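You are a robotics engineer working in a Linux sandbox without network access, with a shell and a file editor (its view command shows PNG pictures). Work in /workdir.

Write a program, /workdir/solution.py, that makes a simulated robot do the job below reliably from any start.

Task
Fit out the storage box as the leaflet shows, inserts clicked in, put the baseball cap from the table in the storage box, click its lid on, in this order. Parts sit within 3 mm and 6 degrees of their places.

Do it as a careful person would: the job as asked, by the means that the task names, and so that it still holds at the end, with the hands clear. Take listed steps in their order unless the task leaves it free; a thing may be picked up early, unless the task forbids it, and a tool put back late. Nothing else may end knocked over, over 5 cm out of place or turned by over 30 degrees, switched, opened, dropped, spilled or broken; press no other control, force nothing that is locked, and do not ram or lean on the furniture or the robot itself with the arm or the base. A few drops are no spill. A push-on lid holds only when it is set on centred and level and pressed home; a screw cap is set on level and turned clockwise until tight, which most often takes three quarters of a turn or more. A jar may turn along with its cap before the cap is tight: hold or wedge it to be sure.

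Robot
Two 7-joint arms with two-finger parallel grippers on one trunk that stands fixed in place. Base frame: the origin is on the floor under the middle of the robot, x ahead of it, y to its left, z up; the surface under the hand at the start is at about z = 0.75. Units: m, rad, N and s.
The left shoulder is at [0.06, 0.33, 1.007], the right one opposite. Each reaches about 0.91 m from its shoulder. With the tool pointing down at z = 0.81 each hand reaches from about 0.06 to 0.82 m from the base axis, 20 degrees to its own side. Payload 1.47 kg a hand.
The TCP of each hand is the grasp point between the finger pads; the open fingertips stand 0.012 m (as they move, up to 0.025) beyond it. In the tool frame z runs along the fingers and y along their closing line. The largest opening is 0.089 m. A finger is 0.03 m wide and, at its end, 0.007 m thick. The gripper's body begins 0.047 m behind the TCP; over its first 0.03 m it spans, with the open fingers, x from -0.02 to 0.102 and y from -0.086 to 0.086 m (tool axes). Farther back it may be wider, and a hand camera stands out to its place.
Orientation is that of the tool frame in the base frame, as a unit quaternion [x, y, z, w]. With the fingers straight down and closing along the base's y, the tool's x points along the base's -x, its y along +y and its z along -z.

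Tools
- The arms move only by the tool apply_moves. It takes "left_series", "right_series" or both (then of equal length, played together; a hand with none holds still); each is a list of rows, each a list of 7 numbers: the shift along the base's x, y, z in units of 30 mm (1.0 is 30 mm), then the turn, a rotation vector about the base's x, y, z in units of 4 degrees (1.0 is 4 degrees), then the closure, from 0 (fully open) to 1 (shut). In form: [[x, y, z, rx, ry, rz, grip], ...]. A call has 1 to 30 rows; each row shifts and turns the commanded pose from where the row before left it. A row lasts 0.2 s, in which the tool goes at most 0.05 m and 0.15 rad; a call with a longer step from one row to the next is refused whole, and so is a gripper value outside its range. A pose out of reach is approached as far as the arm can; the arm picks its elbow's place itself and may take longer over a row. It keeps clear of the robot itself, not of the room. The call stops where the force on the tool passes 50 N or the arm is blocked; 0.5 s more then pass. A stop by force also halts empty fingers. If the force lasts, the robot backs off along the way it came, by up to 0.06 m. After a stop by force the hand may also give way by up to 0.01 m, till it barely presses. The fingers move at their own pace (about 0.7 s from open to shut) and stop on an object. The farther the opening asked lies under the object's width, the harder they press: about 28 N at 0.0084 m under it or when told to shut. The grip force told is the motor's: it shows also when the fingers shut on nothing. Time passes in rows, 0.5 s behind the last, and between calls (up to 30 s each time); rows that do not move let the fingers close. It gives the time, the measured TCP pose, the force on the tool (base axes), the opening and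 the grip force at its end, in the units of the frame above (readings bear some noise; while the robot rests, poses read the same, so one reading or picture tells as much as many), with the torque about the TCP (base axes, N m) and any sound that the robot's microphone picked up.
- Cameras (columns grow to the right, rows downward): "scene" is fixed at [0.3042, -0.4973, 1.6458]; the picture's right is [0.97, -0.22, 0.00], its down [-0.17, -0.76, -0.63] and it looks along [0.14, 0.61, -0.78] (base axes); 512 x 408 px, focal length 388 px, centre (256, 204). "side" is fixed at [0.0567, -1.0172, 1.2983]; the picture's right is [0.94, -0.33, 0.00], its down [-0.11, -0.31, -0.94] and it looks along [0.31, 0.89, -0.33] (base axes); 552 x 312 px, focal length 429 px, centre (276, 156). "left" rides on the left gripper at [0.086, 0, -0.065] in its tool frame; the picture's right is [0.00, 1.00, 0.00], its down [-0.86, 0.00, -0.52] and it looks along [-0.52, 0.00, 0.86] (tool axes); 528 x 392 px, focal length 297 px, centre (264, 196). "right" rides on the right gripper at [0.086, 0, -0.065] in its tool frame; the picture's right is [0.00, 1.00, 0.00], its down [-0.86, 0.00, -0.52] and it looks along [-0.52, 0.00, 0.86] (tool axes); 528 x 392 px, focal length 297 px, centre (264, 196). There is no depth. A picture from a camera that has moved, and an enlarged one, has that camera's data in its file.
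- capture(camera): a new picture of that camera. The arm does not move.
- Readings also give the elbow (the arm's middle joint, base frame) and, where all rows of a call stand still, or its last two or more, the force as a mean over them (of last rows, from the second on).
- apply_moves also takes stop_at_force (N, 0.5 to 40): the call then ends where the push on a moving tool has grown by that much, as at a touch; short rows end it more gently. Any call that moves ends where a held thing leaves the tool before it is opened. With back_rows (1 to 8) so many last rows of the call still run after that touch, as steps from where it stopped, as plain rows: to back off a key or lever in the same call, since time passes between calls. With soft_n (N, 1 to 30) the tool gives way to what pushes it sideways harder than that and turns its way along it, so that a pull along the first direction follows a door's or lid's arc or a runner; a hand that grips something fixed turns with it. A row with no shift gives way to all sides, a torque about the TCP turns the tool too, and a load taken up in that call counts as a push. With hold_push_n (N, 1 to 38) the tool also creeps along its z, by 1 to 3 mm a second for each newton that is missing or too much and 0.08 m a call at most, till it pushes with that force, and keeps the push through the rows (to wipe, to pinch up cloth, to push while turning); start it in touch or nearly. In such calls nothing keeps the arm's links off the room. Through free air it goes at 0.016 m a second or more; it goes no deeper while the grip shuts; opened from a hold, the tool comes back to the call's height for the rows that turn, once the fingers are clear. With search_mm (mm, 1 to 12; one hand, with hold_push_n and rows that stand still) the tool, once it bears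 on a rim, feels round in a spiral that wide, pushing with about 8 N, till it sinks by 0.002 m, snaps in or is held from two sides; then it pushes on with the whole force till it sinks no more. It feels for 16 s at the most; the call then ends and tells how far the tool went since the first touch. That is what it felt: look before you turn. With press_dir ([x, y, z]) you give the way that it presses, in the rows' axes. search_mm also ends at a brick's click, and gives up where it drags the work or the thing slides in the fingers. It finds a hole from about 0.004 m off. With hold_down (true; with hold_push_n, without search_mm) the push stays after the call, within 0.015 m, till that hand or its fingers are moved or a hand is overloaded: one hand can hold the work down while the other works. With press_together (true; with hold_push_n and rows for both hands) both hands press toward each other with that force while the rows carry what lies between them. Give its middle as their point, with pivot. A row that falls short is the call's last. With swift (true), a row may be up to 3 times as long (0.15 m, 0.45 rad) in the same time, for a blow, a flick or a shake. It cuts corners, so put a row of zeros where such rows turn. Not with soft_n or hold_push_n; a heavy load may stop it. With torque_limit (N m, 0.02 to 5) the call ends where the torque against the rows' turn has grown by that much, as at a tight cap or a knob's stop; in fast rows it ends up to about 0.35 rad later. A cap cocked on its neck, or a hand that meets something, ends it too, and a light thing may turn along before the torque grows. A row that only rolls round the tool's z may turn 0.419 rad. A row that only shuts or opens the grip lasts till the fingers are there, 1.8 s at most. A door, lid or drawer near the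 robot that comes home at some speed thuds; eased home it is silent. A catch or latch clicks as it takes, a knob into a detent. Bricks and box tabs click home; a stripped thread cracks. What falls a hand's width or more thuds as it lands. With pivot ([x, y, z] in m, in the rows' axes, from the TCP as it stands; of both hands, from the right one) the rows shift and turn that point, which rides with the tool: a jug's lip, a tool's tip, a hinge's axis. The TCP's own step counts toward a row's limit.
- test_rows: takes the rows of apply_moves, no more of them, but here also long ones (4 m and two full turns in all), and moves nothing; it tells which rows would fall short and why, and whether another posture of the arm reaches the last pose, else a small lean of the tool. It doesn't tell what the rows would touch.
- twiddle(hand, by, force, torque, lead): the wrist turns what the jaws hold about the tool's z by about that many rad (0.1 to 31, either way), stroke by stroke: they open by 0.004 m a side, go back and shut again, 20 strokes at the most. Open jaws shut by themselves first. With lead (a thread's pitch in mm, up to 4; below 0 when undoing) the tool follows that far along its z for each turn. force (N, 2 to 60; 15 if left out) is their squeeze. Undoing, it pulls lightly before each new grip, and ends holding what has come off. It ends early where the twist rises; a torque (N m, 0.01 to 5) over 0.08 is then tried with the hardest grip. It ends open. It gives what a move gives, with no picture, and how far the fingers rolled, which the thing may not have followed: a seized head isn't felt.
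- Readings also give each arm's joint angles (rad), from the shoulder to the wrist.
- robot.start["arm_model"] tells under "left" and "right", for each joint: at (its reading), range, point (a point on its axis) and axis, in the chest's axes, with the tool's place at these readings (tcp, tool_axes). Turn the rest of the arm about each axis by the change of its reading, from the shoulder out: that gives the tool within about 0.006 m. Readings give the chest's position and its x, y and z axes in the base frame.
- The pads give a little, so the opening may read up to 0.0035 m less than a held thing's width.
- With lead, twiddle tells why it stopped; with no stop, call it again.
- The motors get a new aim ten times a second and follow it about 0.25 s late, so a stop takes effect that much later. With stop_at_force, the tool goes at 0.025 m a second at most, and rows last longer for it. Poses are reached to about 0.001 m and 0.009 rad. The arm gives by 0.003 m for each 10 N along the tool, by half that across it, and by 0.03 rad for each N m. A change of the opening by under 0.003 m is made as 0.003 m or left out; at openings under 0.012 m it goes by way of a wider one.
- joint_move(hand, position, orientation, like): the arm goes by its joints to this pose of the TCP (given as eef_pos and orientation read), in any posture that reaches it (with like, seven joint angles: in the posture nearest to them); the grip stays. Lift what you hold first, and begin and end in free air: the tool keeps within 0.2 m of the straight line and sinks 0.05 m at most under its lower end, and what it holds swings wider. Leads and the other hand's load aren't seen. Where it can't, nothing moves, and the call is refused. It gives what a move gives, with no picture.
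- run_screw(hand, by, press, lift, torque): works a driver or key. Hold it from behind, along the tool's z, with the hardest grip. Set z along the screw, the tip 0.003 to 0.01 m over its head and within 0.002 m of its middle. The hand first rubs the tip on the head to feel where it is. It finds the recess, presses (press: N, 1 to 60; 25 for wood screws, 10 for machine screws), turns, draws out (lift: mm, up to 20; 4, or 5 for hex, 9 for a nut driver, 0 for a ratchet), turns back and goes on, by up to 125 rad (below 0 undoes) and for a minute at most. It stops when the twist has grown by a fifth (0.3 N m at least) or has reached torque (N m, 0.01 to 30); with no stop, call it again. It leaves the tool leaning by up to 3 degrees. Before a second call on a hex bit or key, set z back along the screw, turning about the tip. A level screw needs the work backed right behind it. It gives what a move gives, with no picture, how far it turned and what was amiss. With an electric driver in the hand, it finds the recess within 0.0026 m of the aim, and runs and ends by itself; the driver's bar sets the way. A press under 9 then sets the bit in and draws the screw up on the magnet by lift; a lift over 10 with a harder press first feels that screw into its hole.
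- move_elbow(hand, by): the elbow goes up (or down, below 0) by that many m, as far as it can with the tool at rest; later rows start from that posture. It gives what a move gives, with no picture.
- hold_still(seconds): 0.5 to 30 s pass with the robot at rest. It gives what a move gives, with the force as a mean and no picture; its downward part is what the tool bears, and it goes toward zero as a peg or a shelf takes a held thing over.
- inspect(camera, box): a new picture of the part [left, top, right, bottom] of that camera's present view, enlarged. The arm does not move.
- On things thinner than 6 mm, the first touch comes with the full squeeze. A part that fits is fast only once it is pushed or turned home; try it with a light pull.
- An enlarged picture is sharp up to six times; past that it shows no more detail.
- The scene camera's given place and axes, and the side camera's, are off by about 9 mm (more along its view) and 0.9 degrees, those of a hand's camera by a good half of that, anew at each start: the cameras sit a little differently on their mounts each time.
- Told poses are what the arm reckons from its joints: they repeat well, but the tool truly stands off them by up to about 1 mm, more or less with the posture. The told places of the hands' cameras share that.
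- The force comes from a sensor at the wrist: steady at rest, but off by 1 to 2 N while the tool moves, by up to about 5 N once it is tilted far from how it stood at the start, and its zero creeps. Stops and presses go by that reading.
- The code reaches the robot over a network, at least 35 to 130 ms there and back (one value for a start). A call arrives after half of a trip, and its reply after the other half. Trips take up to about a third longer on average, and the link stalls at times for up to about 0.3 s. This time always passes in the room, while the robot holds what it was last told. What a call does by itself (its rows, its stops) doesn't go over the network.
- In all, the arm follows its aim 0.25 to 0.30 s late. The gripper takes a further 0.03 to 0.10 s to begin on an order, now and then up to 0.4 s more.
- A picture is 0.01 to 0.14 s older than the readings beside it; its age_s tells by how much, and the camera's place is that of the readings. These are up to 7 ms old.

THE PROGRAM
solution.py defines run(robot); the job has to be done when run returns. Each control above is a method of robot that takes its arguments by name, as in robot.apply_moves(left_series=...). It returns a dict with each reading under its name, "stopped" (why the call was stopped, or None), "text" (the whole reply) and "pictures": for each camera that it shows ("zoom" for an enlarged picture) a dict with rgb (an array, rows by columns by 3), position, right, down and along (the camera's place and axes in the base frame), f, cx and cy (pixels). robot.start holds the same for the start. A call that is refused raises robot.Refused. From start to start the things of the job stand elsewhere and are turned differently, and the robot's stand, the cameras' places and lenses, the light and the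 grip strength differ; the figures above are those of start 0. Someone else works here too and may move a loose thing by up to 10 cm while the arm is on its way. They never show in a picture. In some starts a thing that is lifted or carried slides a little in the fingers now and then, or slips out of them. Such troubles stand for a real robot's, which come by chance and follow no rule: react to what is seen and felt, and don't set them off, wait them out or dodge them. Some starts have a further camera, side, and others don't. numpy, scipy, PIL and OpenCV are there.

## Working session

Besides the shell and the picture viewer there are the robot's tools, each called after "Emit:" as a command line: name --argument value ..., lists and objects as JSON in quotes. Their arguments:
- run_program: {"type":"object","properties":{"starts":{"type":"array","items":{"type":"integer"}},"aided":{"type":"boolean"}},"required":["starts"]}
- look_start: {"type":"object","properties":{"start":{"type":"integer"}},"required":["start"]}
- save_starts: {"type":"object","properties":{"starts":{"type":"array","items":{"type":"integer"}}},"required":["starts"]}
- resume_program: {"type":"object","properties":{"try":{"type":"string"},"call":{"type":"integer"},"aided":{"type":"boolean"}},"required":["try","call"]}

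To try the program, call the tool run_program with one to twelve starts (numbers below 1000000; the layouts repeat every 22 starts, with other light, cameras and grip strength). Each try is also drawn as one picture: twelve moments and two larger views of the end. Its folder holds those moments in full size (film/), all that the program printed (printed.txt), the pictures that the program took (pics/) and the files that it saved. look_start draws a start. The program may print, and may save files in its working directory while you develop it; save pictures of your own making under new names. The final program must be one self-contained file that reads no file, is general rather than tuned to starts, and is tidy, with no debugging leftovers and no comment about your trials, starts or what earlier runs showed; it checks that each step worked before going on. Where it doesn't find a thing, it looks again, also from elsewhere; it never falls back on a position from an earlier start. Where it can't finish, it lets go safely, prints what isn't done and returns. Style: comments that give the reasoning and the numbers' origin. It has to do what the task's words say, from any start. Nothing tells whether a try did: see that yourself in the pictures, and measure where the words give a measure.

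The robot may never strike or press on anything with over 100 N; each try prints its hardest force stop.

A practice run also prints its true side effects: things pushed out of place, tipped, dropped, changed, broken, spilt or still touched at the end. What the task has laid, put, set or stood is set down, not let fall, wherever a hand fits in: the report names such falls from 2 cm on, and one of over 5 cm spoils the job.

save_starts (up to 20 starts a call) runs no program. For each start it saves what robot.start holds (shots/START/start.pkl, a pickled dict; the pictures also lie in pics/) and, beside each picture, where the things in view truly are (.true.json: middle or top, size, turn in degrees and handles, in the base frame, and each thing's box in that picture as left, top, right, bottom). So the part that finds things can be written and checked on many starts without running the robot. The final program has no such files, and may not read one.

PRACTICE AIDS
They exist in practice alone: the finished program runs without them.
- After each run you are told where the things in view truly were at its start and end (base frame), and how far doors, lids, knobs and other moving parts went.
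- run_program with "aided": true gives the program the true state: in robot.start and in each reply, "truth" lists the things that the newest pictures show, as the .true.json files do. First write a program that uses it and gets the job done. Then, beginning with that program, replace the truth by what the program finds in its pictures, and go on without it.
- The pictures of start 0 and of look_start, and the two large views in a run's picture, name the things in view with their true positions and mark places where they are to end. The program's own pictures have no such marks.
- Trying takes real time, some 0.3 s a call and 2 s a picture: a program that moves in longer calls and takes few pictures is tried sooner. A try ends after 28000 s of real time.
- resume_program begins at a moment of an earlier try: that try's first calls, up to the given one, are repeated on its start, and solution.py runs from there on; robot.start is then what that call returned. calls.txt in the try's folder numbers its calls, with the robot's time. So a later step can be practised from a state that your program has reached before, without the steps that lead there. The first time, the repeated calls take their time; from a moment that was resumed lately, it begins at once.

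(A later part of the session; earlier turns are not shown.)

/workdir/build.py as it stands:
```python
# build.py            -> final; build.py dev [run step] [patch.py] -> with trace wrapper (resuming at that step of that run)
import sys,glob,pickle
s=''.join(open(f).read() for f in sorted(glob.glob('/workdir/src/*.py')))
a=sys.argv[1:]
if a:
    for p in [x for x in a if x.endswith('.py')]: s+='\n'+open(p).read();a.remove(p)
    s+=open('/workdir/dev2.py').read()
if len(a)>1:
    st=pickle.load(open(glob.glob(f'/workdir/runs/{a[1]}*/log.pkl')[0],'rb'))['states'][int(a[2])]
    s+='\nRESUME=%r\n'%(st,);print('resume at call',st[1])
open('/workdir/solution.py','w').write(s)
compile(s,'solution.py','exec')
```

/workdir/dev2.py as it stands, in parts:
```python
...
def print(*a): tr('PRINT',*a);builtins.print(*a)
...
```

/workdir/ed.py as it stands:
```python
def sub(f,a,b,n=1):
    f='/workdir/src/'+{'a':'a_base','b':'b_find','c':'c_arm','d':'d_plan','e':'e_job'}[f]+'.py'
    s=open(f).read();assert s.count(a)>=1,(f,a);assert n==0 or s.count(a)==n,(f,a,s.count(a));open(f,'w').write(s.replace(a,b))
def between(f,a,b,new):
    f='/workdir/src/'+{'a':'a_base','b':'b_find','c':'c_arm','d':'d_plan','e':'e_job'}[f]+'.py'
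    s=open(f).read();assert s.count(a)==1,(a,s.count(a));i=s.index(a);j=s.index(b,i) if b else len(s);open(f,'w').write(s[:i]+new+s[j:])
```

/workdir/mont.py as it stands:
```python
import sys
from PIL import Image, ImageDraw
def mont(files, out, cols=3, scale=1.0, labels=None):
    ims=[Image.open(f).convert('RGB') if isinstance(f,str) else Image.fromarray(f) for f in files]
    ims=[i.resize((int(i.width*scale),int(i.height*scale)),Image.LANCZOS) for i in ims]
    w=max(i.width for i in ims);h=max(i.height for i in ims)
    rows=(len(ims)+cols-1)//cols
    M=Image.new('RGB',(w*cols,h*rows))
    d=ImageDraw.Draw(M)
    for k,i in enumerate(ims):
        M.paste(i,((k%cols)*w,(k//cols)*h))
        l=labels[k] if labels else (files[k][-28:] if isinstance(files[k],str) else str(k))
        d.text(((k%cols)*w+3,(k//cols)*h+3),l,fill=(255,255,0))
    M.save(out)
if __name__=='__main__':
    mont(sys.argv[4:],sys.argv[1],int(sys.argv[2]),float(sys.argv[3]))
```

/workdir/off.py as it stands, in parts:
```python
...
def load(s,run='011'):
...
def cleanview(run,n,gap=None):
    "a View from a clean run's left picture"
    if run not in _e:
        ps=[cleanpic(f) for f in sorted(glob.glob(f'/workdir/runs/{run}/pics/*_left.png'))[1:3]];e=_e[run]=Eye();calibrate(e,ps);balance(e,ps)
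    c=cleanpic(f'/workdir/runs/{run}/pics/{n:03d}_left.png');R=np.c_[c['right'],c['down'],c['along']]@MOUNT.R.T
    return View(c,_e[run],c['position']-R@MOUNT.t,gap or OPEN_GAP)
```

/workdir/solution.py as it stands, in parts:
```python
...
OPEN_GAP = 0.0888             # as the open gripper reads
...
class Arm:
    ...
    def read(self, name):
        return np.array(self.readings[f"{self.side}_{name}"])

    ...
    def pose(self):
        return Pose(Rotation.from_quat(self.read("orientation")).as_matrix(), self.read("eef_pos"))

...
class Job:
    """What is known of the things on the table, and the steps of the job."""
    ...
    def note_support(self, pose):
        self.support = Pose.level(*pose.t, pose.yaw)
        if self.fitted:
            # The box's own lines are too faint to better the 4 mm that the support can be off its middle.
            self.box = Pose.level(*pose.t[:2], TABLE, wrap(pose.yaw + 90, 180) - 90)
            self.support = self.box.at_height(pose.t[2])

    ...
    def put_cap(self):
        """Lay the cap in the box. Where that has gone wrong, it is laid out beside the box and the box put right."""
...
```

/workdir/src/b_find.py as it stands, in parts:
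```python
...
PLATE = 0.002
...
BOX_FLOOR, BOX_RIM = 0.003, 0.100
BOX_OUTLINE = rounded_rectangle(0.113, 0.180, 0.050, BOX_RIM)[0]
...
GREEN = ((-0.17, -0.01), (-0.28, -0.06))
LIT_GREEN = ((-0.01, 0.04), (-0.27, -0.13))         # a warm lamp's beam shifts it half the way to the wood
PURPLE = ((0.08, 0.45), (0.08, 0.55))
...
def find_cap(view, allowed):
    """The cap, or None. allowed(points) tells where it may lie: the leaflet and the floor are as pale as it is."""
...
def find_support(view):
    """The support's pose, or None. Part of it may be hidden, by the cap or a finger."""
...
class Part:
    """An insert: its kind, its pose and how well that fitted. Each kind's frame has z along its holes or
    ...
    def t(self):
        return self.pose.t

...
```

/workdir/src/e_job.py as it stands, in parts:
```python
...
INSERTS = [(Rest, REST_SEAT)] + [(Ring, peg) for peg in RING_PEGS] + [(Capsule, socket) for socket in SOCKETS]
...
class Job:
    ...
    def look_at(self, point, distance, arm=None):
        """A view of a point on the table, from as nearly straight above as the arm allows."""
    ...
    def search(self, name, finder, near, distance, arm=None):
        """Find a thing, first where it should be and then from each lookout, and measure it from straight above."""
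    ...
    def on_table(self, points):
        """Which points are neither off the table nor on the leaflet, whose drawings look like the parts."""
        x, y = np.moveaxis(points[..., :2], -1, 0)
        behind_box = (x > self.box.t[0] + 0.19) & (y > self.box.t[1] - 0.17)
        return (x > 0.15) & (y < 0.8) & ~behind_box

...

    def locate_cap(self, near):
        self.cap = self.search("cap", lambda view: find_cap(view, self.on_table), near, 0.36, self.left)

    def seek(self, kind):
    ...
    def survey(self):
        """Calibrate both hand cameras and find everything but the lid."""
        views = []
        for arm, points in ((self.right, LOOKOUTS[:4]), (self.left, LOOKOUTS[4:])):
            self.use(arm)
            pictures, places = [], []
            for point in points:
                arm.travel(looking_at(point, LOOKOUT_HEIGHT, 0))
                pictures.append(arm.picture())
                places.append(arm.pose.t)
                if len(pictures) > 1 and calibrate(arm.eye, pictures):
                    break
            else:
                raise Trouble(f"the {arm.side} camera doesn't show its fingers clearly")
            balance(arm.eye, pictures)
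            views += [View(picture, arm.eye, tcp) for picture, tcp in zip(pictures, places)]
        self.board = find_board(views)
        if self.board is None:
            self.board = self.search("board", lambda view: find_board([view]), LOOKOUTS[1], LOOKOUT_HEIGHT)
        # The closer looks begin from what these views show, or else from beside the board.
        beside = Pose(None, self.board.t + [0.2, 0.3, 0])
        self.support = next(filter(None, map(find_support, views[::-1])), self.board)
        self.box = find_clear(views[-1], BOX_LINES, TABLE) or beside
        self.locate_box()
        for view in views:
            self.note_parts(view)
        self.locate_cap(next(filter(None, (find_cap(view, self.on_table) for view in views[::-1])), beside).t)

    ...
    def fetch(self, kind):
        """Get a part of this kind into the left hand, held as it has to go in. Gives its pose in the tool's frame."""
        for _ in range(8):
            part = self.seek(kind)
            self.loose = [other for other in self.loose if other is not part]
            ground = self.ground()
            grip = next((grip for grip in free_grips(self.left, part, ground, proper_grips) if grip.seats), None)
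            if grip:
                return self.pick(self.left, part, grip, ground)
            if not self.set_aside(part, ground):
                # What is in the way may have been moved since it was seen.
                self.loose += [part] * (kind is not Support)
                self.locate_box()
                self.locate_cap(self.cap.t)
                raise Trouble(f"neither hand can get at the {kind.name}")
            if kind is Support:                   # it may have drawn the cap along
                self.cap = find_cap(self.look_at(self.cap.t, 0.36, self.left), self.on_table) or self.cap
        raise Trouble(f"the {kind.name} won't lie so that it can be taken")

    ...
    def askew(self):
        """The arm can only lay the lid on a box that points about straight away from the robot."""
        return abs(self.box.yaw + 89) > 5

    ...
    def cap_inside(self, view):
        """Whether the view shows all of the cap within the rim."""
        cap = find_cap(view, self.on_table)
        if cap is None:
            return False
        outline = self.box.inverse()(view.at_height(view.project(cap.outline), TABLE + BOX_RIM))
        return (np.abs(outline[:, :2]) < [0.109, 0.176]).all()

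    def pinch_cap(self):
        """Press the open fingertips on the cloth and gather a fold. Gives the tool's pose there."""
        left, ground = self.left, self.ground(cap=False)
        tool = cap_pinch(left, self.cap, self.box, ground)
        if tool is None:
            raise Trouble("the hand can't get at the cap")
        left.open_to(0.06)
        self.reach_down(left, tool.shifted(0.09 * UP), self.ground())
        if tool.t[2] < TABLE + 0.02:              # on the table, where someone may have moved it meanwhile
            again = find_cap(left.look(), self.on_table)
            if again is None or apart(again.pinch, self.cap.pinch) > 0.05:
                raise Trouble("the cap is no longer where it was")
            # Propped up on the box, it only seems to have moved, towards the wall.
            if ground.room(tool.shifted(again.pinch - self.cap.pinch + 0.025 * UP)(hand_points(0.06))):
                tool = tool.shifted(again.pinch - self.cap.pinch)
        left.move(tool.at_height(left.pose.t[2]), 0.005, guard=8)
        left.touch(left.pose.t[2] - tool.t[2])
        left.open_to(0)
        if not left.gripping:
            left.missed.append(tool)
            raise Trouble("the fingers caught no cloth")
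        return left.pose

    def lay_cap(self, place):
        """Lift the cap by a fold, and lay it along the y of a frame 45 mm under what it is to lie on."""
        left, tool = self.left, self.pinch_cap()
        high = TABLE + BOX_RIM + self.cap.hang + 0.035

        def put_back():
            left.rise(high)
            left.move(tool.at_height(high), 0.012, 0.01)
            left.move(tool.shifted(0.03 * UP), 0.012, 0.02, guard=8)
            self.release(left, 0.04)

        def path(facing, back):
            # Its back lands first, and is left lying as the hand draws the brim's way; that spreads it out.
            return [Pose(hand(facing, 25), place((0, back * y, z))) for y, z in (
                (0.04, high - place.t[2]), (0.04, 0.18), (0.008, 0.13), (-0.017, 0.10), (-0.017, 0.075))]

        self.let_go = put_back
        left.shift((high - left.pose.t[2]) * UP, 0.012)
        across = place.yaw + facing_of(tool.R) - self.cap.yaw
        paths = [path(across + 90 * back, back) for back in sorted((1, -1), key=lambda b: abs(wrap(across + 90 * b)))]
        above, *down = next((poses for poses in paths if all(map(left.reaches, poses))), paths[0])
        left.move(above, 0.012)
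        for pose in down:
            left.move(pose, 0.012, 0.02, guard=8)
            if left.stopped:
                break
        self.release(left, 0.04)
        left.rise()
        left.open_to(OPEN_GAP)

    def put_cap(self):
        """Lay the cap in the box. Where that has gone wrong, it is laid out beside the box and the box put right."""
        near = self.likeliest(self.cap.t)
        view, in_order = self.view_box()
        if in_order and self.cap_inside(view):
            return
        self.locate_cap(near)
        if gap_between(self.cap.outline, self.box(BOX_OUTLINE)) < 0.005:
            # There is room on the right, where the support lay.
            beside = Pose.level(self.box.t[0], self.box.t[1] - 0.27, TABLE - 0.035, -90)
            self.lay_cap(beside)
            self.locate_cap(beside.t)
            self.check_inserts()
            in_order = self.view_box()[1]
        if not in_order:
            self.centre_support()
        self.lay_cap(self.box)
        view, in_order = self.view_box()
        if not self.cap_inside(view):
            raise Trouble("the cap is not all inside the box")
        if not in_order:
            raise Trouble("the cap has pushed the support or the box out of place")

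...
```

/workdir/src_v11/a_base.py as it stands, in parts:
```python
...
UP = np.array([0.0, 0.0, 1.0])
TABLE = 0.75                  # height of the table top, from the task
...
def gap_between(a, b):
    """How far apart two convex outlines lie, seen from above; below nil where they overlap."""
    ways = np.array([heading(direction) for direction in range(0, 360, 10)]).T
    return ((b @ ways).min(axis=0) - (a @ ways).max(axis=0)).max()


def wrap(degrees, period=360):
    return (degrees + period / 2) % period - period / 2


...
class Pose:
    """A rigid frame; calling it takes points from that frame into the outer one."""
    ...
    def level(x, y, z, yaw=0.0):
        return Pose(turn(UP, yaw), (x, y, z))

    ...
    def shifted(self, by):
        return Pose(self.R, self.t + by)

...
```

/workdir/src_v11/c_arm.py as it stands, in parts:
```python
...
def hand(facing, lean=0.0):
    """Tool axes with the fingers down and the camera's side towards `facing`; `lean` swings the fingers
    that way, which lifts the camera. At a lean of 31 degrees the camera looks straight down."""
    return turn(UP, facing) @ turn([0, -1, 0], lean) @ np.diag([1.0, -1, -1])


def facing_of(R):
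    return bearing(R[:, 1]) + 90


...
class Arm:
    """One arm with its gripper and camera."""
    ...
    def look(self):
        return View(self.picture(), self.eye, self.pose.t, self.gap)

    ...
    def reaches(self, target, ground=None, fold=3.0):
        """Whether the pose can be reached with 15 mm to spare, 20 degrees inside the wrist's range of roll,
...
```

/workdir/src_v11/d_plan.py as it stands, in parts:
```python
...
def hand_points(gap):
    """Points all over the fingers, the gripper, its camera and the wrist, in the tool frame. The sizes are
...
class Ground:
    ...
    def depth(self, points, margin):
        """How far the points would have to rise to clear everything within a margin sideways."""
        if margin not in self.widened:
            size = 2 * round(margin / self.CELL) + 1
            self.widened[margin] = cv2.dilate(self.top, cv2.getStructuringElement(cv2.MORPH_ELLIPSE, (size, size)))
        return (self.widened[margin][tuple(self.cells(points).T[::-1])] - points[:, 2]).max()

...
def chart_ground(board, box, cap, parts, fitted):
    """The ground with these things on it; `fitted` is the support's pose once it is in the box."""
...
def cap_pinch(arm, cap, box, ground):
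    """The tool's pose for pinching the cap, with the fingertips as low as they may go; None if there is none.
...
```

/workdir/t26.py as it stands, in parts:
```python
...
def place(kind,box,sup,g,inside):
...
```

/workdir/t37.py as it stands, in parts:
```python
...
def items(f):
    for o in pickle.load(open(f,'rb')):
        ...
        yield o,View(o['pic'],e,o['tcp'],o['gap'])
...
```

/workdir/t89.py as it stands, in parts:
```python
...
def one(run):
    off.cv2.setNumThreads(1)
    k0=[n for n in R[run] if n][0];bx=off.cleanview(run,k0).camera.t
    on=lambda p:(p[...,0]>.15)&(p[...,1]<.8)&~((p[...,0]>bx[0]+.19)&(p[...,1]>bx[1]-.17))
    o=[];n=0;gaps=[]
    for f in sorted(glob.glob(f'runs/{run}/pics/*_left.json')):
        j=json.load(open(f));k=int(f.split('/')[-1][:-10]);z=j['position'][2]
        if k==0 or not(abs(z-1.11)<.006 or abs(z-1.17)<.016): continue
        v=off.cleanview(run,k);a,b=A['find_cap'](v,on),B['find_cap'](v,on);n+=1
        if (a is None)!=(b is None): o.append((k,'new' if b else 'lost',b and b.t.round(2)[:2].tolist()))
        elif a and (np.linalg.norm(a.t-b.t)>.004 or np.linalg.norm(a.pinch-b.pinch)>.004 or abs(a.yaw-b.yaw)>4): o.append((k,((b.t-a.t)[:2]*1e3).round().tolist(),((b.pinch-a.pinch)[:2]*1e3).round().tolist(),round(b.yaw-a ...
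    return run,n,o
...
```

View /tmp/a.png

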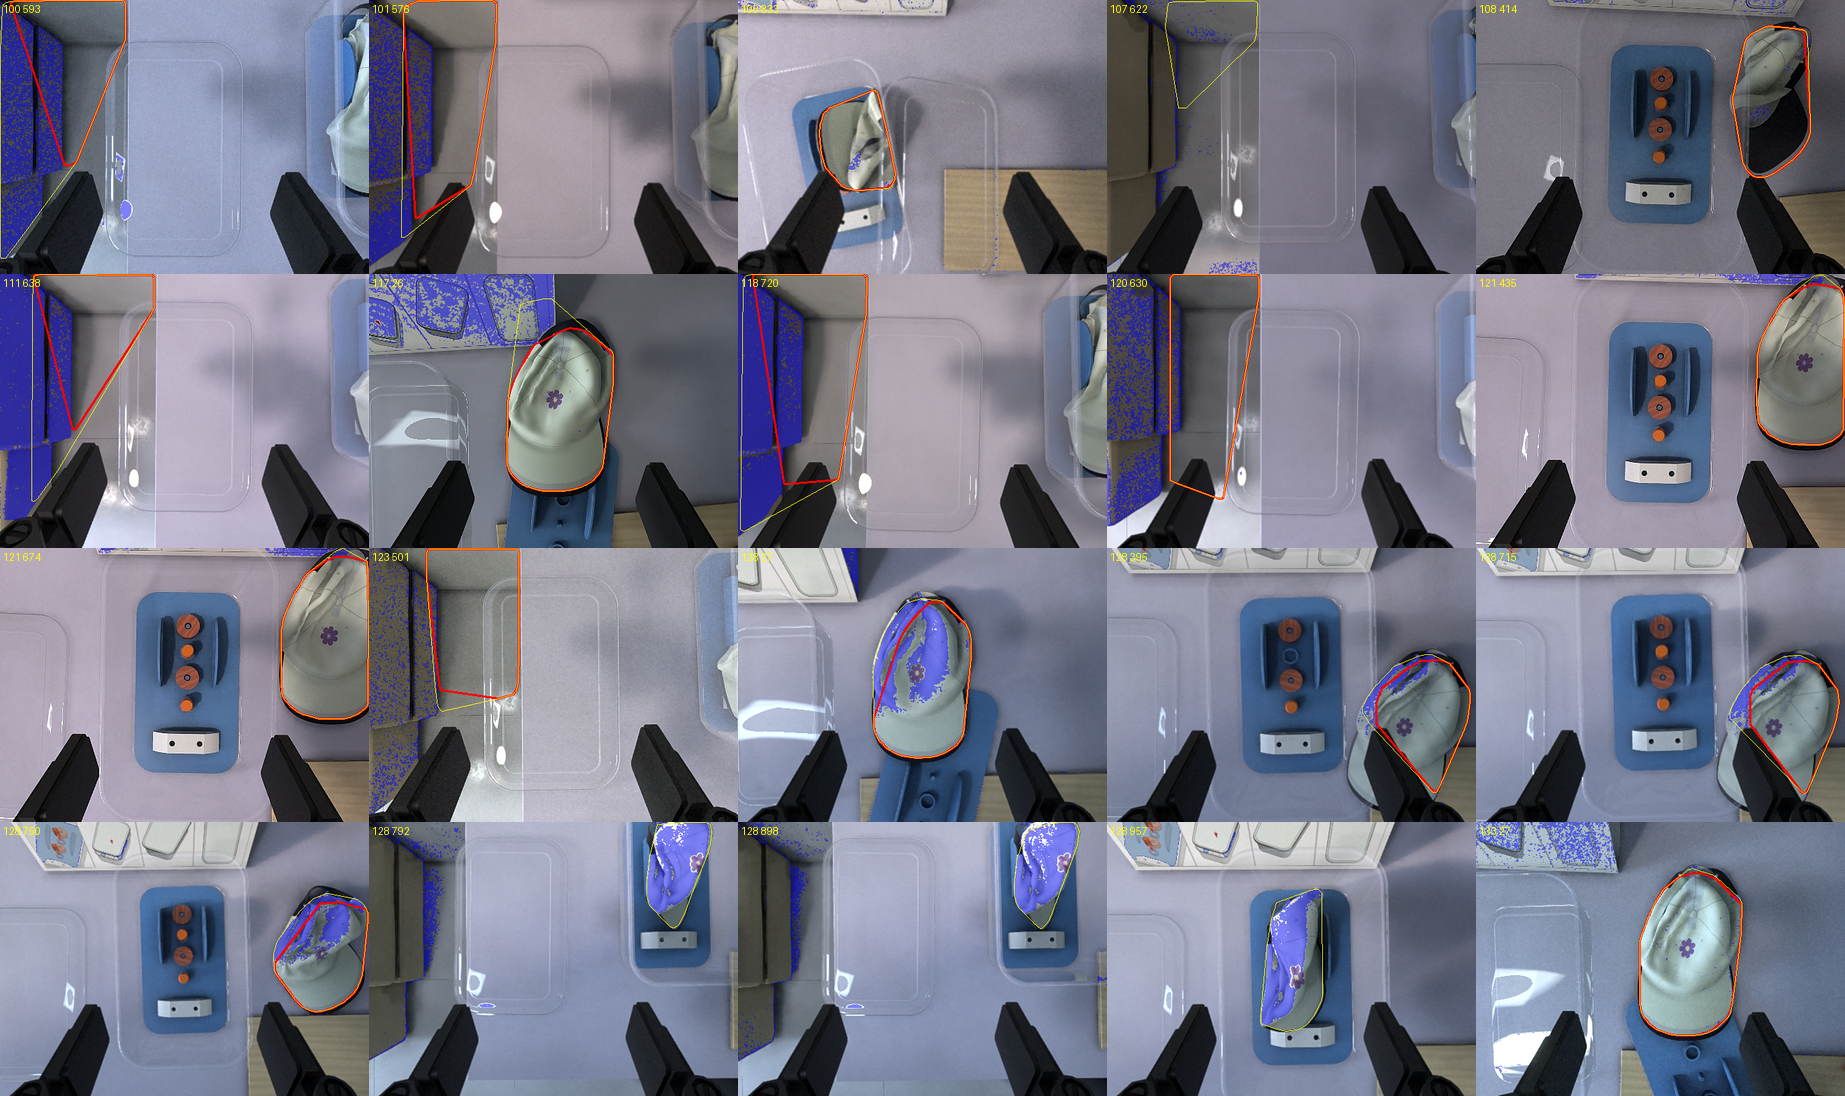

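```bash
cd /workdir; cat > p93.py <<'E'
from ed import *
sub('b','LIT_GREEN = ((-0.01, 0.04), (-0.27, -0.13))','LIT_GREEN = ((-0.01, 0.04), (-0.27, -0.18))')
E
python3 p93.py; sed -i 's/if k==0 or not(/if k==0 or j["position"][1]>.58 or not(/' t89.py; python3 t89.py | cut -c1-1500
cat > t91.py <<'E'
from off import *
R=dict(pickle.load(open('/tmp/R.pkl','rb')))
o=[]
for run,k in R.items():
    if run[:3]=='045': continue
    k0=717 if run[-3:]=='128' else [n for n in k if n][0]
    s=find_support(cleanview(run,k0));box=Pose.level(*s.t[:2],TABLE,wrap(s.yaw+90,180)-90);bx=box.t
    on=lambda p:(p[...,0]>.15)&(p[...,1]<.8)&~((p[...,0]>bx[0]+.19)&(p[...,1]>bx[1]-.17))
    n=min(int(f.split('/')[-1][:-9]) for f in glob.glob(f'runs/{run}/pics/*_left.png') if int(f.split('/')[-1][:-9])>k0)
    c=find_cap(cleanview(run,n),on);o.append((run[-3:],round(gap_between(c.outline,box(BOX_OUTLINE))*1e3),round(c.yaw)))
print(o)
r='045_start108';b=find_support(cleanview(r,437));b=Pose.level(*b.t[:2],TABLE,b.yaw);bx=b.t
for n in (440,466,473,499,504,532):
    c=find_cap(cleanview(r,n),on);print(n,c and round(gap_between(c.outline,b(BOX_OUTLINE))*1e3))
E
python3 t91.py
```

```text
045_start100 20 [(593, [-75.0, 8.0], [-76.0, 32.0], -12), (595, [-65.0, 10.0], [-104.0, 38.0], -10), (596, [-63.0, 11.0], [-34.0, 38.0], -12), (611, [-47.0, 2.0], [-66.0, 28.0], -8), (612, [-49.0, 1.0], [-66.0, 30.0], -8)]
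045_start101 18 [(575, [-18.0, 0.0], [-18.0, 8.0], -4), (576, [-16.0, 0.0], [-16.0, 10.0], -4)]
045_start108 26 [(82, [0.0, 0.0], [0.0, -6.0], 0), (440, [0.0, 0.0], [2.0, -4.0], 0)]
045_start111 20 [(619, [-68.0, 5.0], [-112.0, 34.0], -10), (620, [-29.0, 473.0], [40.0, 492.0], 168), (637, [-61.0, 2.0], [-96.0, 34.0], 1), (638, [-60.0, 1.0], [-96.0, 26.0], 1)]
048_start114 19 [(748, [0.0, 0.0], [4.0, 0.0], -1)]
048_start116 23 [(532, 'new', [0.52, 0.72]), (534, 'new', [0.52, 0.74]), (553, 'new', [0.55, 0.75]), (554, 'new', [0.55, 0.75])]
048_start118 21 [(719, 'lost', None), (720, [-38.0, 8.0], [-42.0, 42.0], 349), (735, [-27.0, 3.0], [-46.0, 54.0], -9), (736, [-27.0, 3.0], [-50.0, 38.0], -9)]
048_start120 18 [(613, [-12.0, 0.0], [-12.0, 8.0], -3), (614, [-11.0, 0.0], [-14.0, 8.0], -3)]
049_start128 70 [(15, [0.0, 1.0], [10.0, 0.0], 193), (19, [11.0, 0.0], [68.0, 18.0], 17), (27, [1.0, 0.0], [62.0, 42.0], 11), (30, [0.0, 1.0], [12.0, -4.0], 197), (66, [2.0, 0.0], [0.0, 0.0], 8), (103, [3.0, 0.0], [0.0, 0.0], -351), (395, [3.0, 0.0], [0.0, 0.0], -349), (588, [2.0, 0.0], [0.0, 0.0], -347), (689, [2.0, 0.0], [0.0, 0.0], 11), (690, [2.0, 0.0], [0.0, 0.0], 10), (693, [4.0, 0.0], [0.0, 0.0], 11), (714, [4.0, 0.0], [0.0, 0.0], 9), (715, [2.0, 0.0], [0.0, 0.0], 10), (717, [2.0, 0.0], [0.0, 0.0], 5), (720, [1.0, 0.0], [0.0, 0.0], 4), (744, [8.0, 0.0], [0.0, 0.0], 13), (747, [15.0, 0.0], [0.0, 0.0], -4), (748, [17.0, 0.0], [0.0, 0.0], -4), (750, [9.0, 0.0], [0.0, 0.0], 14), (774, 'new', [0.67, 0.4]), (778, 'new', [0.67, 0.4]), (781, 'new', [0.67, 0.4]), (786, [5.0, 3.0], [0.0, 0.0], 5), (789, 'new', [0.66, 0.4]), (831, 'new', [0.67, 0.4]), (842, [4.0, 4.0], [0.0, 0.0], 5), (845, 'new', [0.66, 0.4]), (890, 'new', [0.67, 0.4]), (901, [5.0, 4.0], [0.0, 0.0], 5), (904, 'new', [0.66, 0.4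]), (943, 'new', [0.67, 0.4]), (954, [4.0, 4.0], [0.0, 0.0], 5), (957, 'new', [0.66, 0.4])]
049_start129 20 [(654, [-2.0, 0.0], [-4.0, 0.0], -1)]
049_start133 22 [(731, 'new', [0.64, 0.73]), (733, 'new', [0.62, 0.74]), (734, 'new', [0.62, 0.74]), (751, 'new', [0.63, 0.75]), (752, 'new', [0.63, 0.75])]
723
[('112', 38, -10), ('113', 53, -10), ('114', 60, -8), ('115', 41, -10), ('116', 37, -12), ('117', 27, -16), ('118', 33, -17), ('119', 50, -8), ('120', 42, -12), ('121', 52, -9), ('122', 48, -9), ('123', 55, -9), ('124', 51, -12), ('125', 54, -9), ('126', 61, -4), ('127', 53, -10), ('128', -12, -23), ('129', 60, -9), ('130', 45, -10), ('131', 37, -17), ('132', 44, -12), ('133', 38, -23), ('134', 38, -10), ('135', 49, -10)]
440 -24
466 -166
473 -166
499 -202
504 -204
532 -168
```

```bash
cd /workdir; cat > p94.py <<'E'
from ed import *
sub('e','''    def locate_cap(self, near):
        self.cap = self.search("cap", lambda view: find_cap(view, self.on_table), near, 0.36, self.left)
''','''    def cap_in(self, view):
        """The cap never gets far past the box; beyond the lid the floor shows, which is like it in colour."""
        return find_cap(view, lambda points: self.on_table(points) & (points[..., 1] < self.box.t[1] + 0.25))

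    def locate_cap(self, near):
        self.cap = self.search("cap", self.cap_in, near, 0.36, self.left)
''')
sub('e','(find_cap(view, self.on_table) for view in views[::-1])','map(self.cap_in, views[::-1])')
sub('e','find_cap(self.look_at(self.cap.t, 0.36, self.left), self.on_table)','self.cap_in(self.look_at(self.cap.t, 0.36, self.left))')
sub('e','cap = find_cap(view, self.on_table)','cap = self.cap_in(view)')
sub('e','find_cap(left.look(), self.on_table)','self.cap_in(left.look())')
sub('e','''        if gap_between(self.cap.outline, self.box(BOX_OUTLINE)) < 0.005:
''','''        # Each lay crumples it more. So it goes straight in even from against the wall, 30 mm being short of any
        # insert, unless the hand has to work on the box first.
        if gap_between(self.cap.outline, self.box(BOX_OUTLINE)) < (-0.03 if in_order else 0.005):
''')
E
python3 p94.py; grep -n "find_cap\|cap_in(" src/*.py; grep -n "def reaches" -B2 -A22 src/c_arm.py; grep -n "    def move" -A32 src/c_arm.py; cat > t92.py <<'E'
from off import *
class Rb: start=pickle.load(open('shots/0/start.pkl','rb'))
L=Arm(Rb,'left',dict(Rb.start,stopped=None))
run='049_start128';s=find_support(cleanview(run,717));box=Pose.level(*s.t[:2],TABLE,wrap(s.yaw+90,180)-90);bx=box.t
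on=lambda p:(p[...,0]>.15)&(p[...,1]<.8)&~((p[...,0]>bx[0]+.19)&(p[...,1]>bx[1]-.17))
cap=find_cap(cleanview(run,720),on)
parts=[Part(k,box.shifted(.003*UP)*Pose.level(*s,PLATE+k.middle,0)) for k,s in INSERTS]
tool=cap_pinch(L,cap,box,chart_ground(Pose.level(.4,-.0,TABLE,90),box,None,parts,box.shifted(.003*UP)))
print('box',bx,'cap yaw',cap.yaw,'pinch',cap.pinch,'tool',tool.t,facing_of(tool.R),180-tool.tilt)
high=TABLE+BOX_RIM+.155+.035
def path(place,facing,back): return [Pose(hand(facing,25),place((0,back*y,z))) for y,z in ((0.04,high-place.t[2]),(0.04,0.18),(0.008,0.13),(-0.017,0.10),(-0.017,0.075))]
across=box.yaw+facing_of(tool.R)-cap.yaw
for back in sorted((1,-1),key=lambda b:abs(wrap(across+90*b))): print(back,wrap(across+90*back),[L.reaches(p) for p in path(box,across+90*back,back)])
for b in (box,Pose.level(.58,.3,TABLE,-90),Pose.level(.68,.4,TABLE,-90)):
    print(b.t,[f for f in range(-180,180,15) if all(map(L.reaches,path(b,f,1)))])
g=chart_ground(Pose.level(.4,-.0,TABLE,90),box,None,parts,box.shifted(.003*UP))
for f in range(-105,106,15): print(f,[round(g.depth(p(hand_points(.04)),0.0)*1e3) for p in path(box,f,1)[-2:]],end='; ')
E
python3 t92.py
```

```text
src/b_find.py:68:def find_cap(view, allowed):
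src/e_job.py:146:    def cap_in(self, view):
src/e_job.py:148:        return find_cap(view, lambda points: self.on_table(points) & (points[..., 1] < self.box.t[1] + 0.25))
src/e_job.py:306:                self.cap = self.cap_in(self.look_at(self.cap.t, 0.36, self.left)) or self.cap
src/e_job.py:496:        cap = self.cap_in(view)
src/e_job.py:511:            again = self.cap_in(left.look())
141-        return wrap(facing_of(target.R) - self.azimuth(target((0, 0, -0.2))))
142-
143:    def reaches(self, target, ground=None, fold=3.0):
144-        """Whether the pose can be reached with 15 mm to spare, 20 degrees inside the wrist's range of roll,
145-        with the elbow folded by less than `fold` (its stop is at 3.16 rad) and the wrist clear of the ground."""
146-        wrist = target((0, 0, -0.25))
147-        # The upper arm and the forearm together reach 0.73 m at most.
148-        if abs(self.roll(target)) > 155 or np.linalg.norm(wrist - self.chain.shoulder) > 0.73:
149-            return False
150-        # The trunk stands at the origin, and the other arm's upper arm at the mirror image of this shoulder.
151-        if min(apart(p, body) for p in (wrist, target.t) for body in ((0, 0), self.chain.shoulder * [1, -1, 1])) < 0.19:
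152-            return False
153-        if any(apart(target.t, pose.t) < 0.025 and turn_between(target, pose) < 8 for pose in self.missed):
154-            return False
155-        spare = 0.015 * heading(self.azimuth(target.t))
156-        angles = self.chain.solve(target.shifted(spare))
157-        if angles is None or angles[3] > fold:
158-            return False
159-        # The wrist's joint stands 76 mm off the tool's axis, in a housing that has to miss the arm's own foot.
160-        joint = self.chain.forward(angles)[1][5] - spare
161-        if joint[2] < TABLE + 0.17 and apart(joint, self.chain.shoulder) < 0.24:
162-            return False
163-        return ground is None or ground.depth(joint + lathe([(0.04, -0.06), (0.085, -0.05)], 12), 0.020) < 0
164-
165-    # ----- moves
217:    def move(self, target, pace=0.03, within=0.003, guard=None):
218-        """Go straight to a pose through free air, and correct what the readings show to be left over.
219-        With a guard (N), meeting something ends the move."""
220-        options = {"stop_at_force": guard} if guard else {}
221-        for _ in range(4):
222-            self.follow(self.line_to(target, pace), **options)
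223-            # A turn that is left over counts by what it makes 0.1 m from the TCP.
224-            error = np.linalg.norm(self.error_to(target) * [1, 1, 1, 0.1, 0.1, 0.1])
225-            if error < within or self.stopped and (guard or error > 0.02):
226-                break
227-            if self.balked:
228-                pace = min(pace / 2, 0.002)
229-        if error > max(2 * within, 0.004):
230-            self.missed.append(target)
231-            raise Trouble(f"the {self.side} hand stopped {error / MM:.0f} mm short ({self.stopped or 'out of reach'})")
232-
233-    def rise(self, height=TRAVEL):
234-        if self.pose.t[2] < height - 0.005:
235-            self.shift((height - self.pose.t[2]) * UP, pace=0.02)
236-
237-    def repose(self, target, seed=None):
238-        """Go to a pose by the joints, into the posture that Chain.solve finds."""
239-        angles = self.chain.solve(target, seed)
240-        if angles is None:
241-            raise Trouble(f"the {self.side} arm has no posture for a pose it needs")
242-        self.note(self.robot.joint_move(hand=self.side, position=list(target.t), like=list(angles),
243-                                        orientation=list(Rotation.from_matrix(target.R).as_quat())))
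244-
245-    def travel(self, target, within=0.003):
246-        """Go to a pose, by way of a safe height unless it is close by. Along straight lines the elbow and
247-        the wrist creep towards their stops, so the long way is made by the joints, into a fresh posture."""
248-        if apart(target.t, self.pose.t) > 0.04 or turn_between(target, self.pose) > 17:
249-            self.rise()
box [0.64 0.39 0.75] cap yaw -22.514827796571502 pinch [0.55 0.19 0.77] tool [0.55 0.2  0.76] -89.2460820633055 9.999999999999972
1 -65.97733633003949 [True, True, True, True, True]
-1 114.02266366996048 [True, True, True, True, True]
[0.64 0.39 0.75] [-90, -75, -60, -45, -30, -15, 0, 15, 30, 45, 60, 75, 90, 105]
[0.58 0.3  0.75] [-135, -120, -105, -90, -75, -60, -45, -30, -15, 0, 15, 30, 45, 60, 75, 90, 105, 120, 135]
[0.68 0.4  0.75] [-75, -60, -45, -30, -15, 0, 15, 30, 45, 60, 75]
-105 [-38, -13]; -90 [-38, -13]; -75 [-38, -13]; -60 [-38, -13]; -45 [-41, -16]; -30 [-55, -30]; -15 [-57, -32]; 0 [-62, -37]; 15 [-57, -32]; 30 [-55, -30]; 45 [-41, -16]; 60 [-38, -13]; 75 [-38, -13]; 90 [-38, -13]; 105 [-38, -13]; 
```

```bash
cd /workdir; cat > p95.py <<'E'
from ed import *
sub('e','''        paths = [path(across + 90 * back, back) for back in sorted((1, -1), key=lambda b: abs(wrap(across + 90 * b)))]
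''','''        backs = sorted((1, -1), key=lambda back: abs(wrap(across + 90 * back)))
        # It still fits the box when it lies 15 degrees askew.
        paths = [path(across + 90 * back + askew, back) for back in backs for askew in (0, 15, -15)]
''')
E
python3 p95.py; ls runs/049_start128/pics | grep left.png | sort -n | head -16 | tr '\n' ' '; R=runs/049_start128/pics; python3 mont.py /tmp/a.png 4 .8 $(ls $R | grep left.png | sort -n | sed -n 4,11p | sed "s|^|$R/|"); sed -n 28,66p runs/049_start128/calls.txt | cut -c1-150
```

```text
000_left.png 015_left.png 019_left.png 023_left.png 027_left.png 030_left.png 066_left.png 070_left.png 075_left.png 087_left.png 103_left.png 106_left.png 109_left.png 113_left.png 119_left.png 132_left.png 28 45.5 s apply_moves
29 48.6 s joint_move
30 51.4 s apply_moves
31 51.5 s capture
32 52.8 s apply_moves
33 55.4 s apply_moves
34 56.4 s apply_moves
35 57.4 s apply_moves
36 59.0 s apply_moves
37 62.9 s apply_moves
38 62.9 s test_rows
39 66.1 s apply_moves
40 67.1 s apply_moves
41 70.5 s apply_moves
42 73.0 s apply_moves
43 74.2 s apply_moves
44 75.0 s apply_moves
45 76.0 s apply_moves
46 78.4 s apply_moves
47 79.8 s apply_moves
48 81.6 s apply_moves
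49 85.0 s joint_move
50 86.8 s apply_moves
51 88.8 s joint_move
52 89.8 s apply_moves
53 89.9 s capture
54 91.7 s joint_move
55 92.7 s apply_moves
56 92.7 s capture
57 94.2 s apply_moves
58 97.3 s joint_move
59 100.2 s apply_moves
60 100.2 s capture
61 101.5 s apply_moves
62 104.1 s apply_moves
63 105.0 s apply_moves
64 106.2 s apply_moves
65 107.8 s apply_moves
66 111.5 s apply_moves
```

View /tmp/a.png

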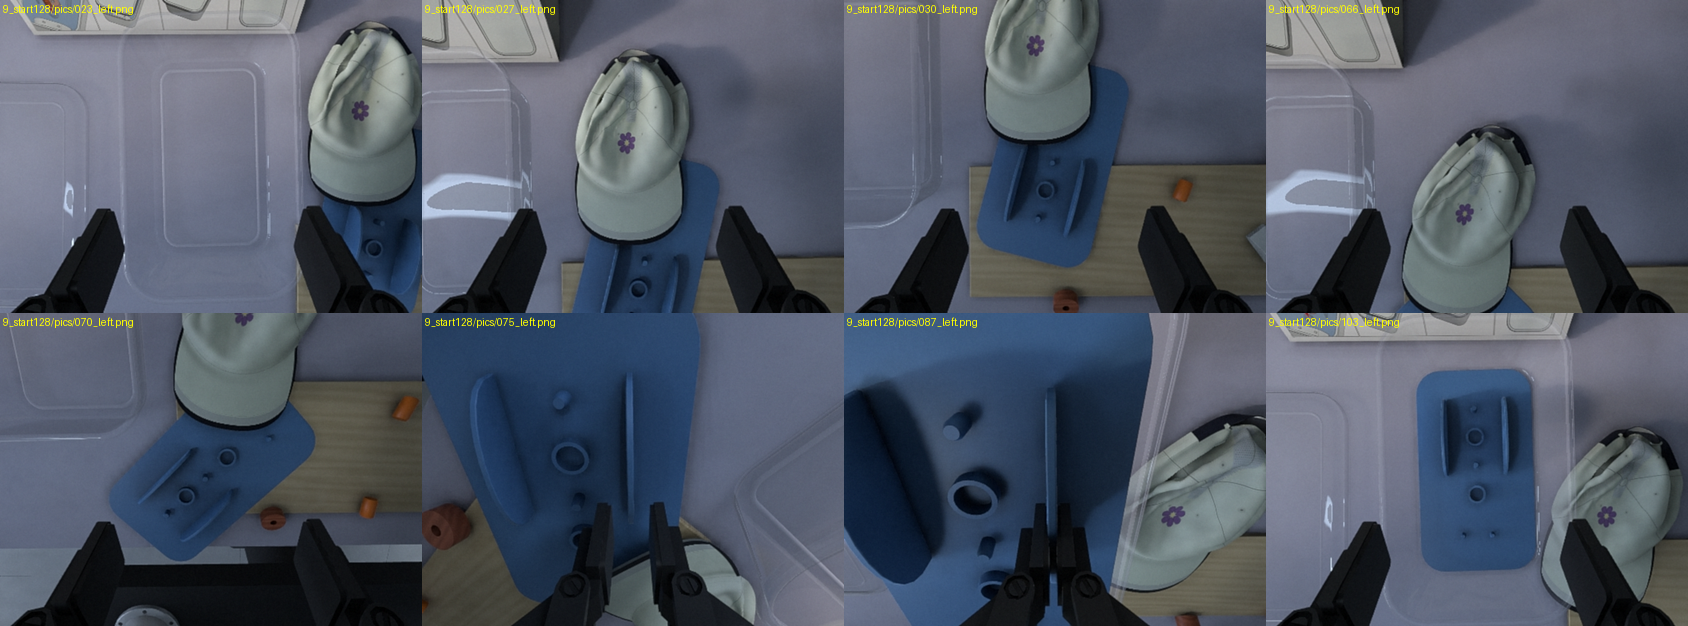

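```bash
cd /workdir; sed -n 68,110p src/b_find.py; python3 build.py; python3 lint.py; python3 -m py_compile solution.py && echo compiled; grep -n -i "#.*\b\(start\|starts\|trial\|run\|runs\|debug\|earlier\)\b" solution.py; grep -n "open(\|pickle\|truth" solution.py; head -32 solution.py; diff <(cat src_v11/[a-e]_*.py) <(cat src/[a-e]_*.py); cat t79.py | head -30
```

```text
def find_cap(view, allowed):
    """The cap, or None. allowed(points) tells where it may lie: the leaflet and the floor are as pale as it is."""
    def largest(mask, counted):
        labels = cv2.connectedComponents(mask.astype(np.uint8))[1]
        return mask & (labels == np.bincount(labels[counted], minlength=1).argmax())

    chart = Map(view, TABLE + 0.02, 0.002)
    points = chart.point(*np.indices(chart.free.shape)[::-1])
    green = chart.of(view.colour_mask(*GREEN) + view.colour_mask(*LIT_GREEN)) * allowed(points)
    purple = chart.of(view.colour_mask(*PURPLE)) * allowed(points)
    cloth = chart.disc_mean(green + purple, 0.008) > 0.55
    # The flower on the crown's front, 28 mm across, is near the cap's centre of weight.
    flowers = chart.peaks(chart.disc_mean(purple, 0.012) * (chart.disc_mean(green, 0.035, 0.02) > 0.5), 0.25, 0.03, 1)
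    if flowers:
        cloth &= np.linalg.norm(points - flowers[0], axis=2) < 0.165
    cloth = largest(cloth, cloth)
    # Spread out it covers 0.033 m^2; the brim rest, which is near in colour, a tenth of that.
    if not 0.007 < cloth.sum() * chart.cell ** 2 < 0.055:
        return None
    middle = points[cloth].mean(axis=0)
    # Upside down, it shows the brim's black underside. The black hem and strap are too narrow to count.
    black = chart.of(view.colour_mask(*BLACK) * (view.grey < 0.4 * np.median(chart.of(view.grey)[cloth])))
    black *= allowed(points) & (np.linalg.norm(points - middle, axis=2) < 0.17)
    whole = largest(cloth | (chart.disc_mean(chart.disc_mean(black, 0.016) > 0.9, 0.022) > 0.01), cloth)
    brim = points[whole & (black > 0.5)]
    if len(brim) * chart.cell ** 2 > 0.003:
        yaw = bearing(middle - brim.mean(axis=0))
    else:
        whole, longest = cloth, np.linalg.eigh(np.cov(points[cloth][:, :2].T))[1][:, 1]
        # The brim's end is blunt and the back tapers, so the cloth is skewed towards the back.
        yaw = bearing(longest * np.sign((((points[cloth] - middle)[:, :2] @ longest) ** 3).sum()))
    whole = points[whole]
    # Folded up, it may cover less than a third of its area; then only the flower makes it certain.
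    if len(whole) * chart.cell ** 2 < 0.011 and not flowers:
        return None
    outline = whole[cv2.convexHull(whole[:, :2].astype(np.float32), returnPoints=False)[:, 0]]
    if flowers:
        return Cap(outline, flowers[0], 0.155, yaw)
    # Without the flower: where there is cloth all round, near the middle. It may hang by most of its length.
    fit = chart.disc_mean(cloth, 0.03) - 4 * np.linalg.norm(points - whole.mean(axis=0), axis=2)
    return Cap(outline, points.reshape(-1, 3)[fit.argmax()], 0.21, yaw)


unused {'x', 'run'}
unused attrs set()
unknown attrs {'Refused', 'test_rows', 'start', 'apply_moves', 'capture', 'joint_move'}
compiled
"""Fit out the cap storage box, put the baseball cap in and click the lid on.

The leaflet's order: the blue crown support goes into the box, the brim rest onto its two near pegs,
a cedar ring onto each of its middle pegs and a drying capsule into each of its sockets. Then come the
cap and the lid.

Everything is measured with the hand cameras, by fitting the things' known outlines to the pictures' edges.
The fixed cameras are too far off for the 2 mm that a peg allows, and the clear box hardly shows in them.
The left arm does all work in the box; the right one passes on what the left can't reach. A part that lies
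on its side or upside down is first set down turned. Each step is checked by sight, touch or click, and a
step that fails begins again with a fresh look.

Units are metres, degrees and newtons, in the base frame, unless a comment says otherwise.
"""
from contextlib import suppress
from functools import lru_cache, partial
from itertools import islice, product, takewhile

import cv2
import numpy as np
from scipy.ndimage import gaussian_filter1d, map_coordinates
from scipy.spatial.transform import Rotation

MM = 0.001
UP = np.array([0.0, 0.0, 1.0])
TABLE = 0.75                  # height of the table top, from the task


class Trouble(Exception):
    """A step did not work out; the message says what was seen or felt."""


485a486
> LIT_GREEN = ((-0.01, 0.04), (-0.27, -0.18))         # a warm lamp's beam shifts it half the way to the wood
523c524,525
<     green, purple = (chart.of(view.colour_mask(*colour)) * allowed(points) for colour in (GREEN, PURPLE))
---
>     green = chart.of(view.colour_mask(*GREEN) + view.colour_mask(*LIT_GREEN)) * allowed(points)
>     purple = chart.of(view.colour_mask(*PURPLE)) * allowed(points)
546c548,549
<     if len(whole) * chart.cell ** 2 < 0.011:
---
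>     # Folded up, it may cover less than a third of its area; then only the flower makes it certain.
>     if len(whole) * chart.cell ** 2 < 0.011 and not flowers:
1718a1722,1725
>     def cap_in(self, view):
>         """The cap never gets far past the box; beyond the lid the floor shows, which is like it in colour."""
>         return find_cap(view, lambda points: self.on_table(points) & (points[..., 1] < self.box.t[1] + 0.25))
> 
1720c1727
<         self.cap = self.search("cap", lambda view: find_cap(view, self.on_table), near, 0.36, self.left)
---
>         self.cap = self.search("cap", self.cap_in, near, 0.36, self.left)
1761c1768
<         self.locate_cap(next(filter(None, (find_cap(view, self.on_table) for view in views[::-1])), beside).t)
---
>         self.locate_cap(next(filter(None, map(self.cap_in, views[::-1])), beside).t)
1875c1882
<                 self.cap = find_cap(self.look_at(self.cap.t, 0.36, self.left), self.on_table) or self.cap
---
>                 self.cap = self.cap_in(self.look_at(self.cap.t, 0.36, self.left)) or self.cap
2065c2072
<         cap = find_cap(view, self.on_table)
---
>         cap = self.cap_in(view)
2080c2087
<             again = find_cap(left.look(), self.on_table)
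---
>             again = self.cap_in(left.look())
2113c2120,2122
<         paths = [path(across + 90 * back, back) for back in sorted((1, -1), key=lambda b: abs(wrap(across + 90 * b)))]
---
>         backs = sorted((1, -1), key=lambda back: abs(wrap(across + 90 * back)))
>         # It still fits the box when it lies 15 degrees askew.
>         paths = [path(across + 90 * back + askew, back) for back in backs for askew in (0, 15, -15)]
2131c2140,2142
<         if gap_between(self.cap.outline, self.box(BOX_OUTLINE)) < 0.005:
---
>         # Each lay crumples it more. So it goes straight in even from against the wall, 30 mm being short of any
>         # insert, unless the hand has to work on the box first.
>         if gap_between(self.cap.outline, self.box(BOX_OUTLINE)) < (-0.03 if in_order else 0.005):
# smoke test of the dev build: a robot that does as told; pictures are replayed in order from a log
import pickle,sys,os
exec(compile(open('solution.py').read(),'solution.py','exec'))
D=pickle.load(open('runs/042_start53/log.pkl','rb'));L=D['log']
class Rb:
    class Refused(Exception): pass
    start=pickle.load(open('shots/9/start.pkl','rb'))
    def __init__(s): s.r={k:v for k,v in s.start.items() if k not in('pictures',)};s.r['stopped']=None;s.r['text']=''
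    def out(s): return dict(s.r)
    def joint_move(s,hand,position,orientation,like): s.r[hand+'_eef_pos']=position;s.r[hand+'_orientation']=orientation;return s.out()
    def test_rows(s,**k): return {'text':'every row is in reach'}
    def capture(s,camera):
        h=camera;p=np.array(s.r[h+'_eef_pos']);tag='/'.join(STACK)
        c=min((c for c in L if c['cam']==h),key=lambda c:np.linalg.norm(c['last'][h+'_eef_pos']-p)+.05*(c['tag'].split('/')[0]!=tag.split('/')[0])+1-abs(np.dot(c['last'][h+'_orientation'],s.r[h+'_orientation'])))
        s.r[h+'_eef_pos']=c['last'][h+'_eef_pos'];return {'pictures':{h:c},'text':''}
    def apply_moves(s,stop_at_force=None,**k):
        (n,rows),=k.items();h=n[:-7]
        for r in rows:
            s.r[h+'_eef_pos']=np.add(s.r[h+'_eef_pos'],np.multiply(r[:3],.03));s.r[h+'_orientation']=(Rotation.from_rotvec(np.radians(np.multiply(r[3:6],4)))*Rotation.from_quat(s.r[h+'_orientation'])).as_quat()
        s.r[h+'_finger_gap']=max(.003,(1-r[6])*OPEN_GAP);s.r[h+'_grasp_force']=20*(r[6]>.6)
        return s.out()
TRIES=1
Arm.touch=lambda s,d:True
_att=Job.attempt
Job.attempt=lambda s,n,f:_att(s,n,f) or True
os.chdir('/tmp');run(Rb())
print([l for l in TRACE if '?' in l][:5],len(TRACE))
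```

```bash
cd /workdir; cat > t93.py <<'E'
# put_cap of the clean build on the recorded pictures of 049_start128
import off,pickle
exec(compile(open('solution.py').read(),'solution.py','exec'))
run_='049_start128';seq=[717,720,724,774]
class Rb:
    class Refused(Exception): pass
    start=pickle.load(open('shots/18/start.pkl','rb')) if __import__('os').path.exists('shots/18') else pickle.load(open('shots/0/start.pkl','rb'))
    def __init__(s): s.r={k:v for k,v in s.start.items() if k!='pictures'};s.r['stopped']=None;s.r['text']=''
    def out(s): return dict(s.r)
    def joint_move(s,hand,position,orientation,like): s.r[hand+'_eef_pos']=position;s.r[hand+'_orientation']=orientation;return s.out()
    def test_rows(s,**k): return {'text':'every row is in reach'}
    def apply_moves(s,stop_at_force=None,**k):
        (n,rows),=k.items();h=n[:-7]
        for r in rows:
            s.r[h+'_eef_pos']=np.add(s.r[h+'_eef_pos'],np.multiply(r[:3],.03));s.r[h+'_orientation']=(Rotation.from_rotvec(np.radians(np.multiply(r[3:6],4)))*Rotation.from_quat(s.r[h+'_orientation'])).as_quat()
        s.r[h+'_finger_gap']=max(.006,(1-r[6])*OPEN_GAP);s.r[h+'_grasp_force']=20*(r[6]>.6)
        return s.out()
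def look(s):
    n=seq.pop(0);print('look',n,s.pose.t.round(3));return off.cleanview(run_,n,.06 if n==724 else None)
Arm.look=look
j=Job(Rb());j.fitted=True;j.note_support(find_support(off.cleanview(run_,717)));j.centred=j.support.t;j.board=Pose.level(.4,0,TABLE,90);j.seated=list(INSERTS)
j.cap=j.cap_in(off.cleanview(run_,720));rel=j.release
def release(a,o): print('release at',a.pose.t.round(3),round(facing_of(a.pose.R)));rel(a,o)
j.release=release;j.put_cap();print('done',seq)
E
python3 t93.py; python3 build.py dev && timeout 500 python3 t79.py 2>&1 | tail -12 | cut -c1-200; python3 build.py; python3 lint.py; grep -c "TRACE" solution.py; rm -rf src_v12; cp -r src src_v12
```

```text
look 717 [0.59 0.39 1.08]
look 720 [0.5  0.19 1.01]
look 724 [0.55 0.2  0.85]
release at [0.62 0.39 0.82] -66
look 774 [0.59 0.39 1.08]
done []
fitting a brim rest: the brim rest doesn't go into its seat
fitting a cedar ring: the cedar ring won't lie so that it can be taken
fitting a cedar ring: the cedar ring won't lie so that it can be taken
fitting a drying capsule: the drying capsule is no longer where it was
fitting a drying capsule: the drying capsule is no longer where it was
checking the inserts: the brim rest doesn't go into its seat
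putting in the cap: the support is no longer where it was
clicking the lid on: the lid is nowhere to be seen
The box is fitted out, the cap is in it and the lid is clicked on.
[] 2758
unused {'run', 'x'}
unused attrs set()
unknown attrs {'joint_move', 'test_rows', 'start', 'capture', 'Refused', 'apply_moves'}
0
```

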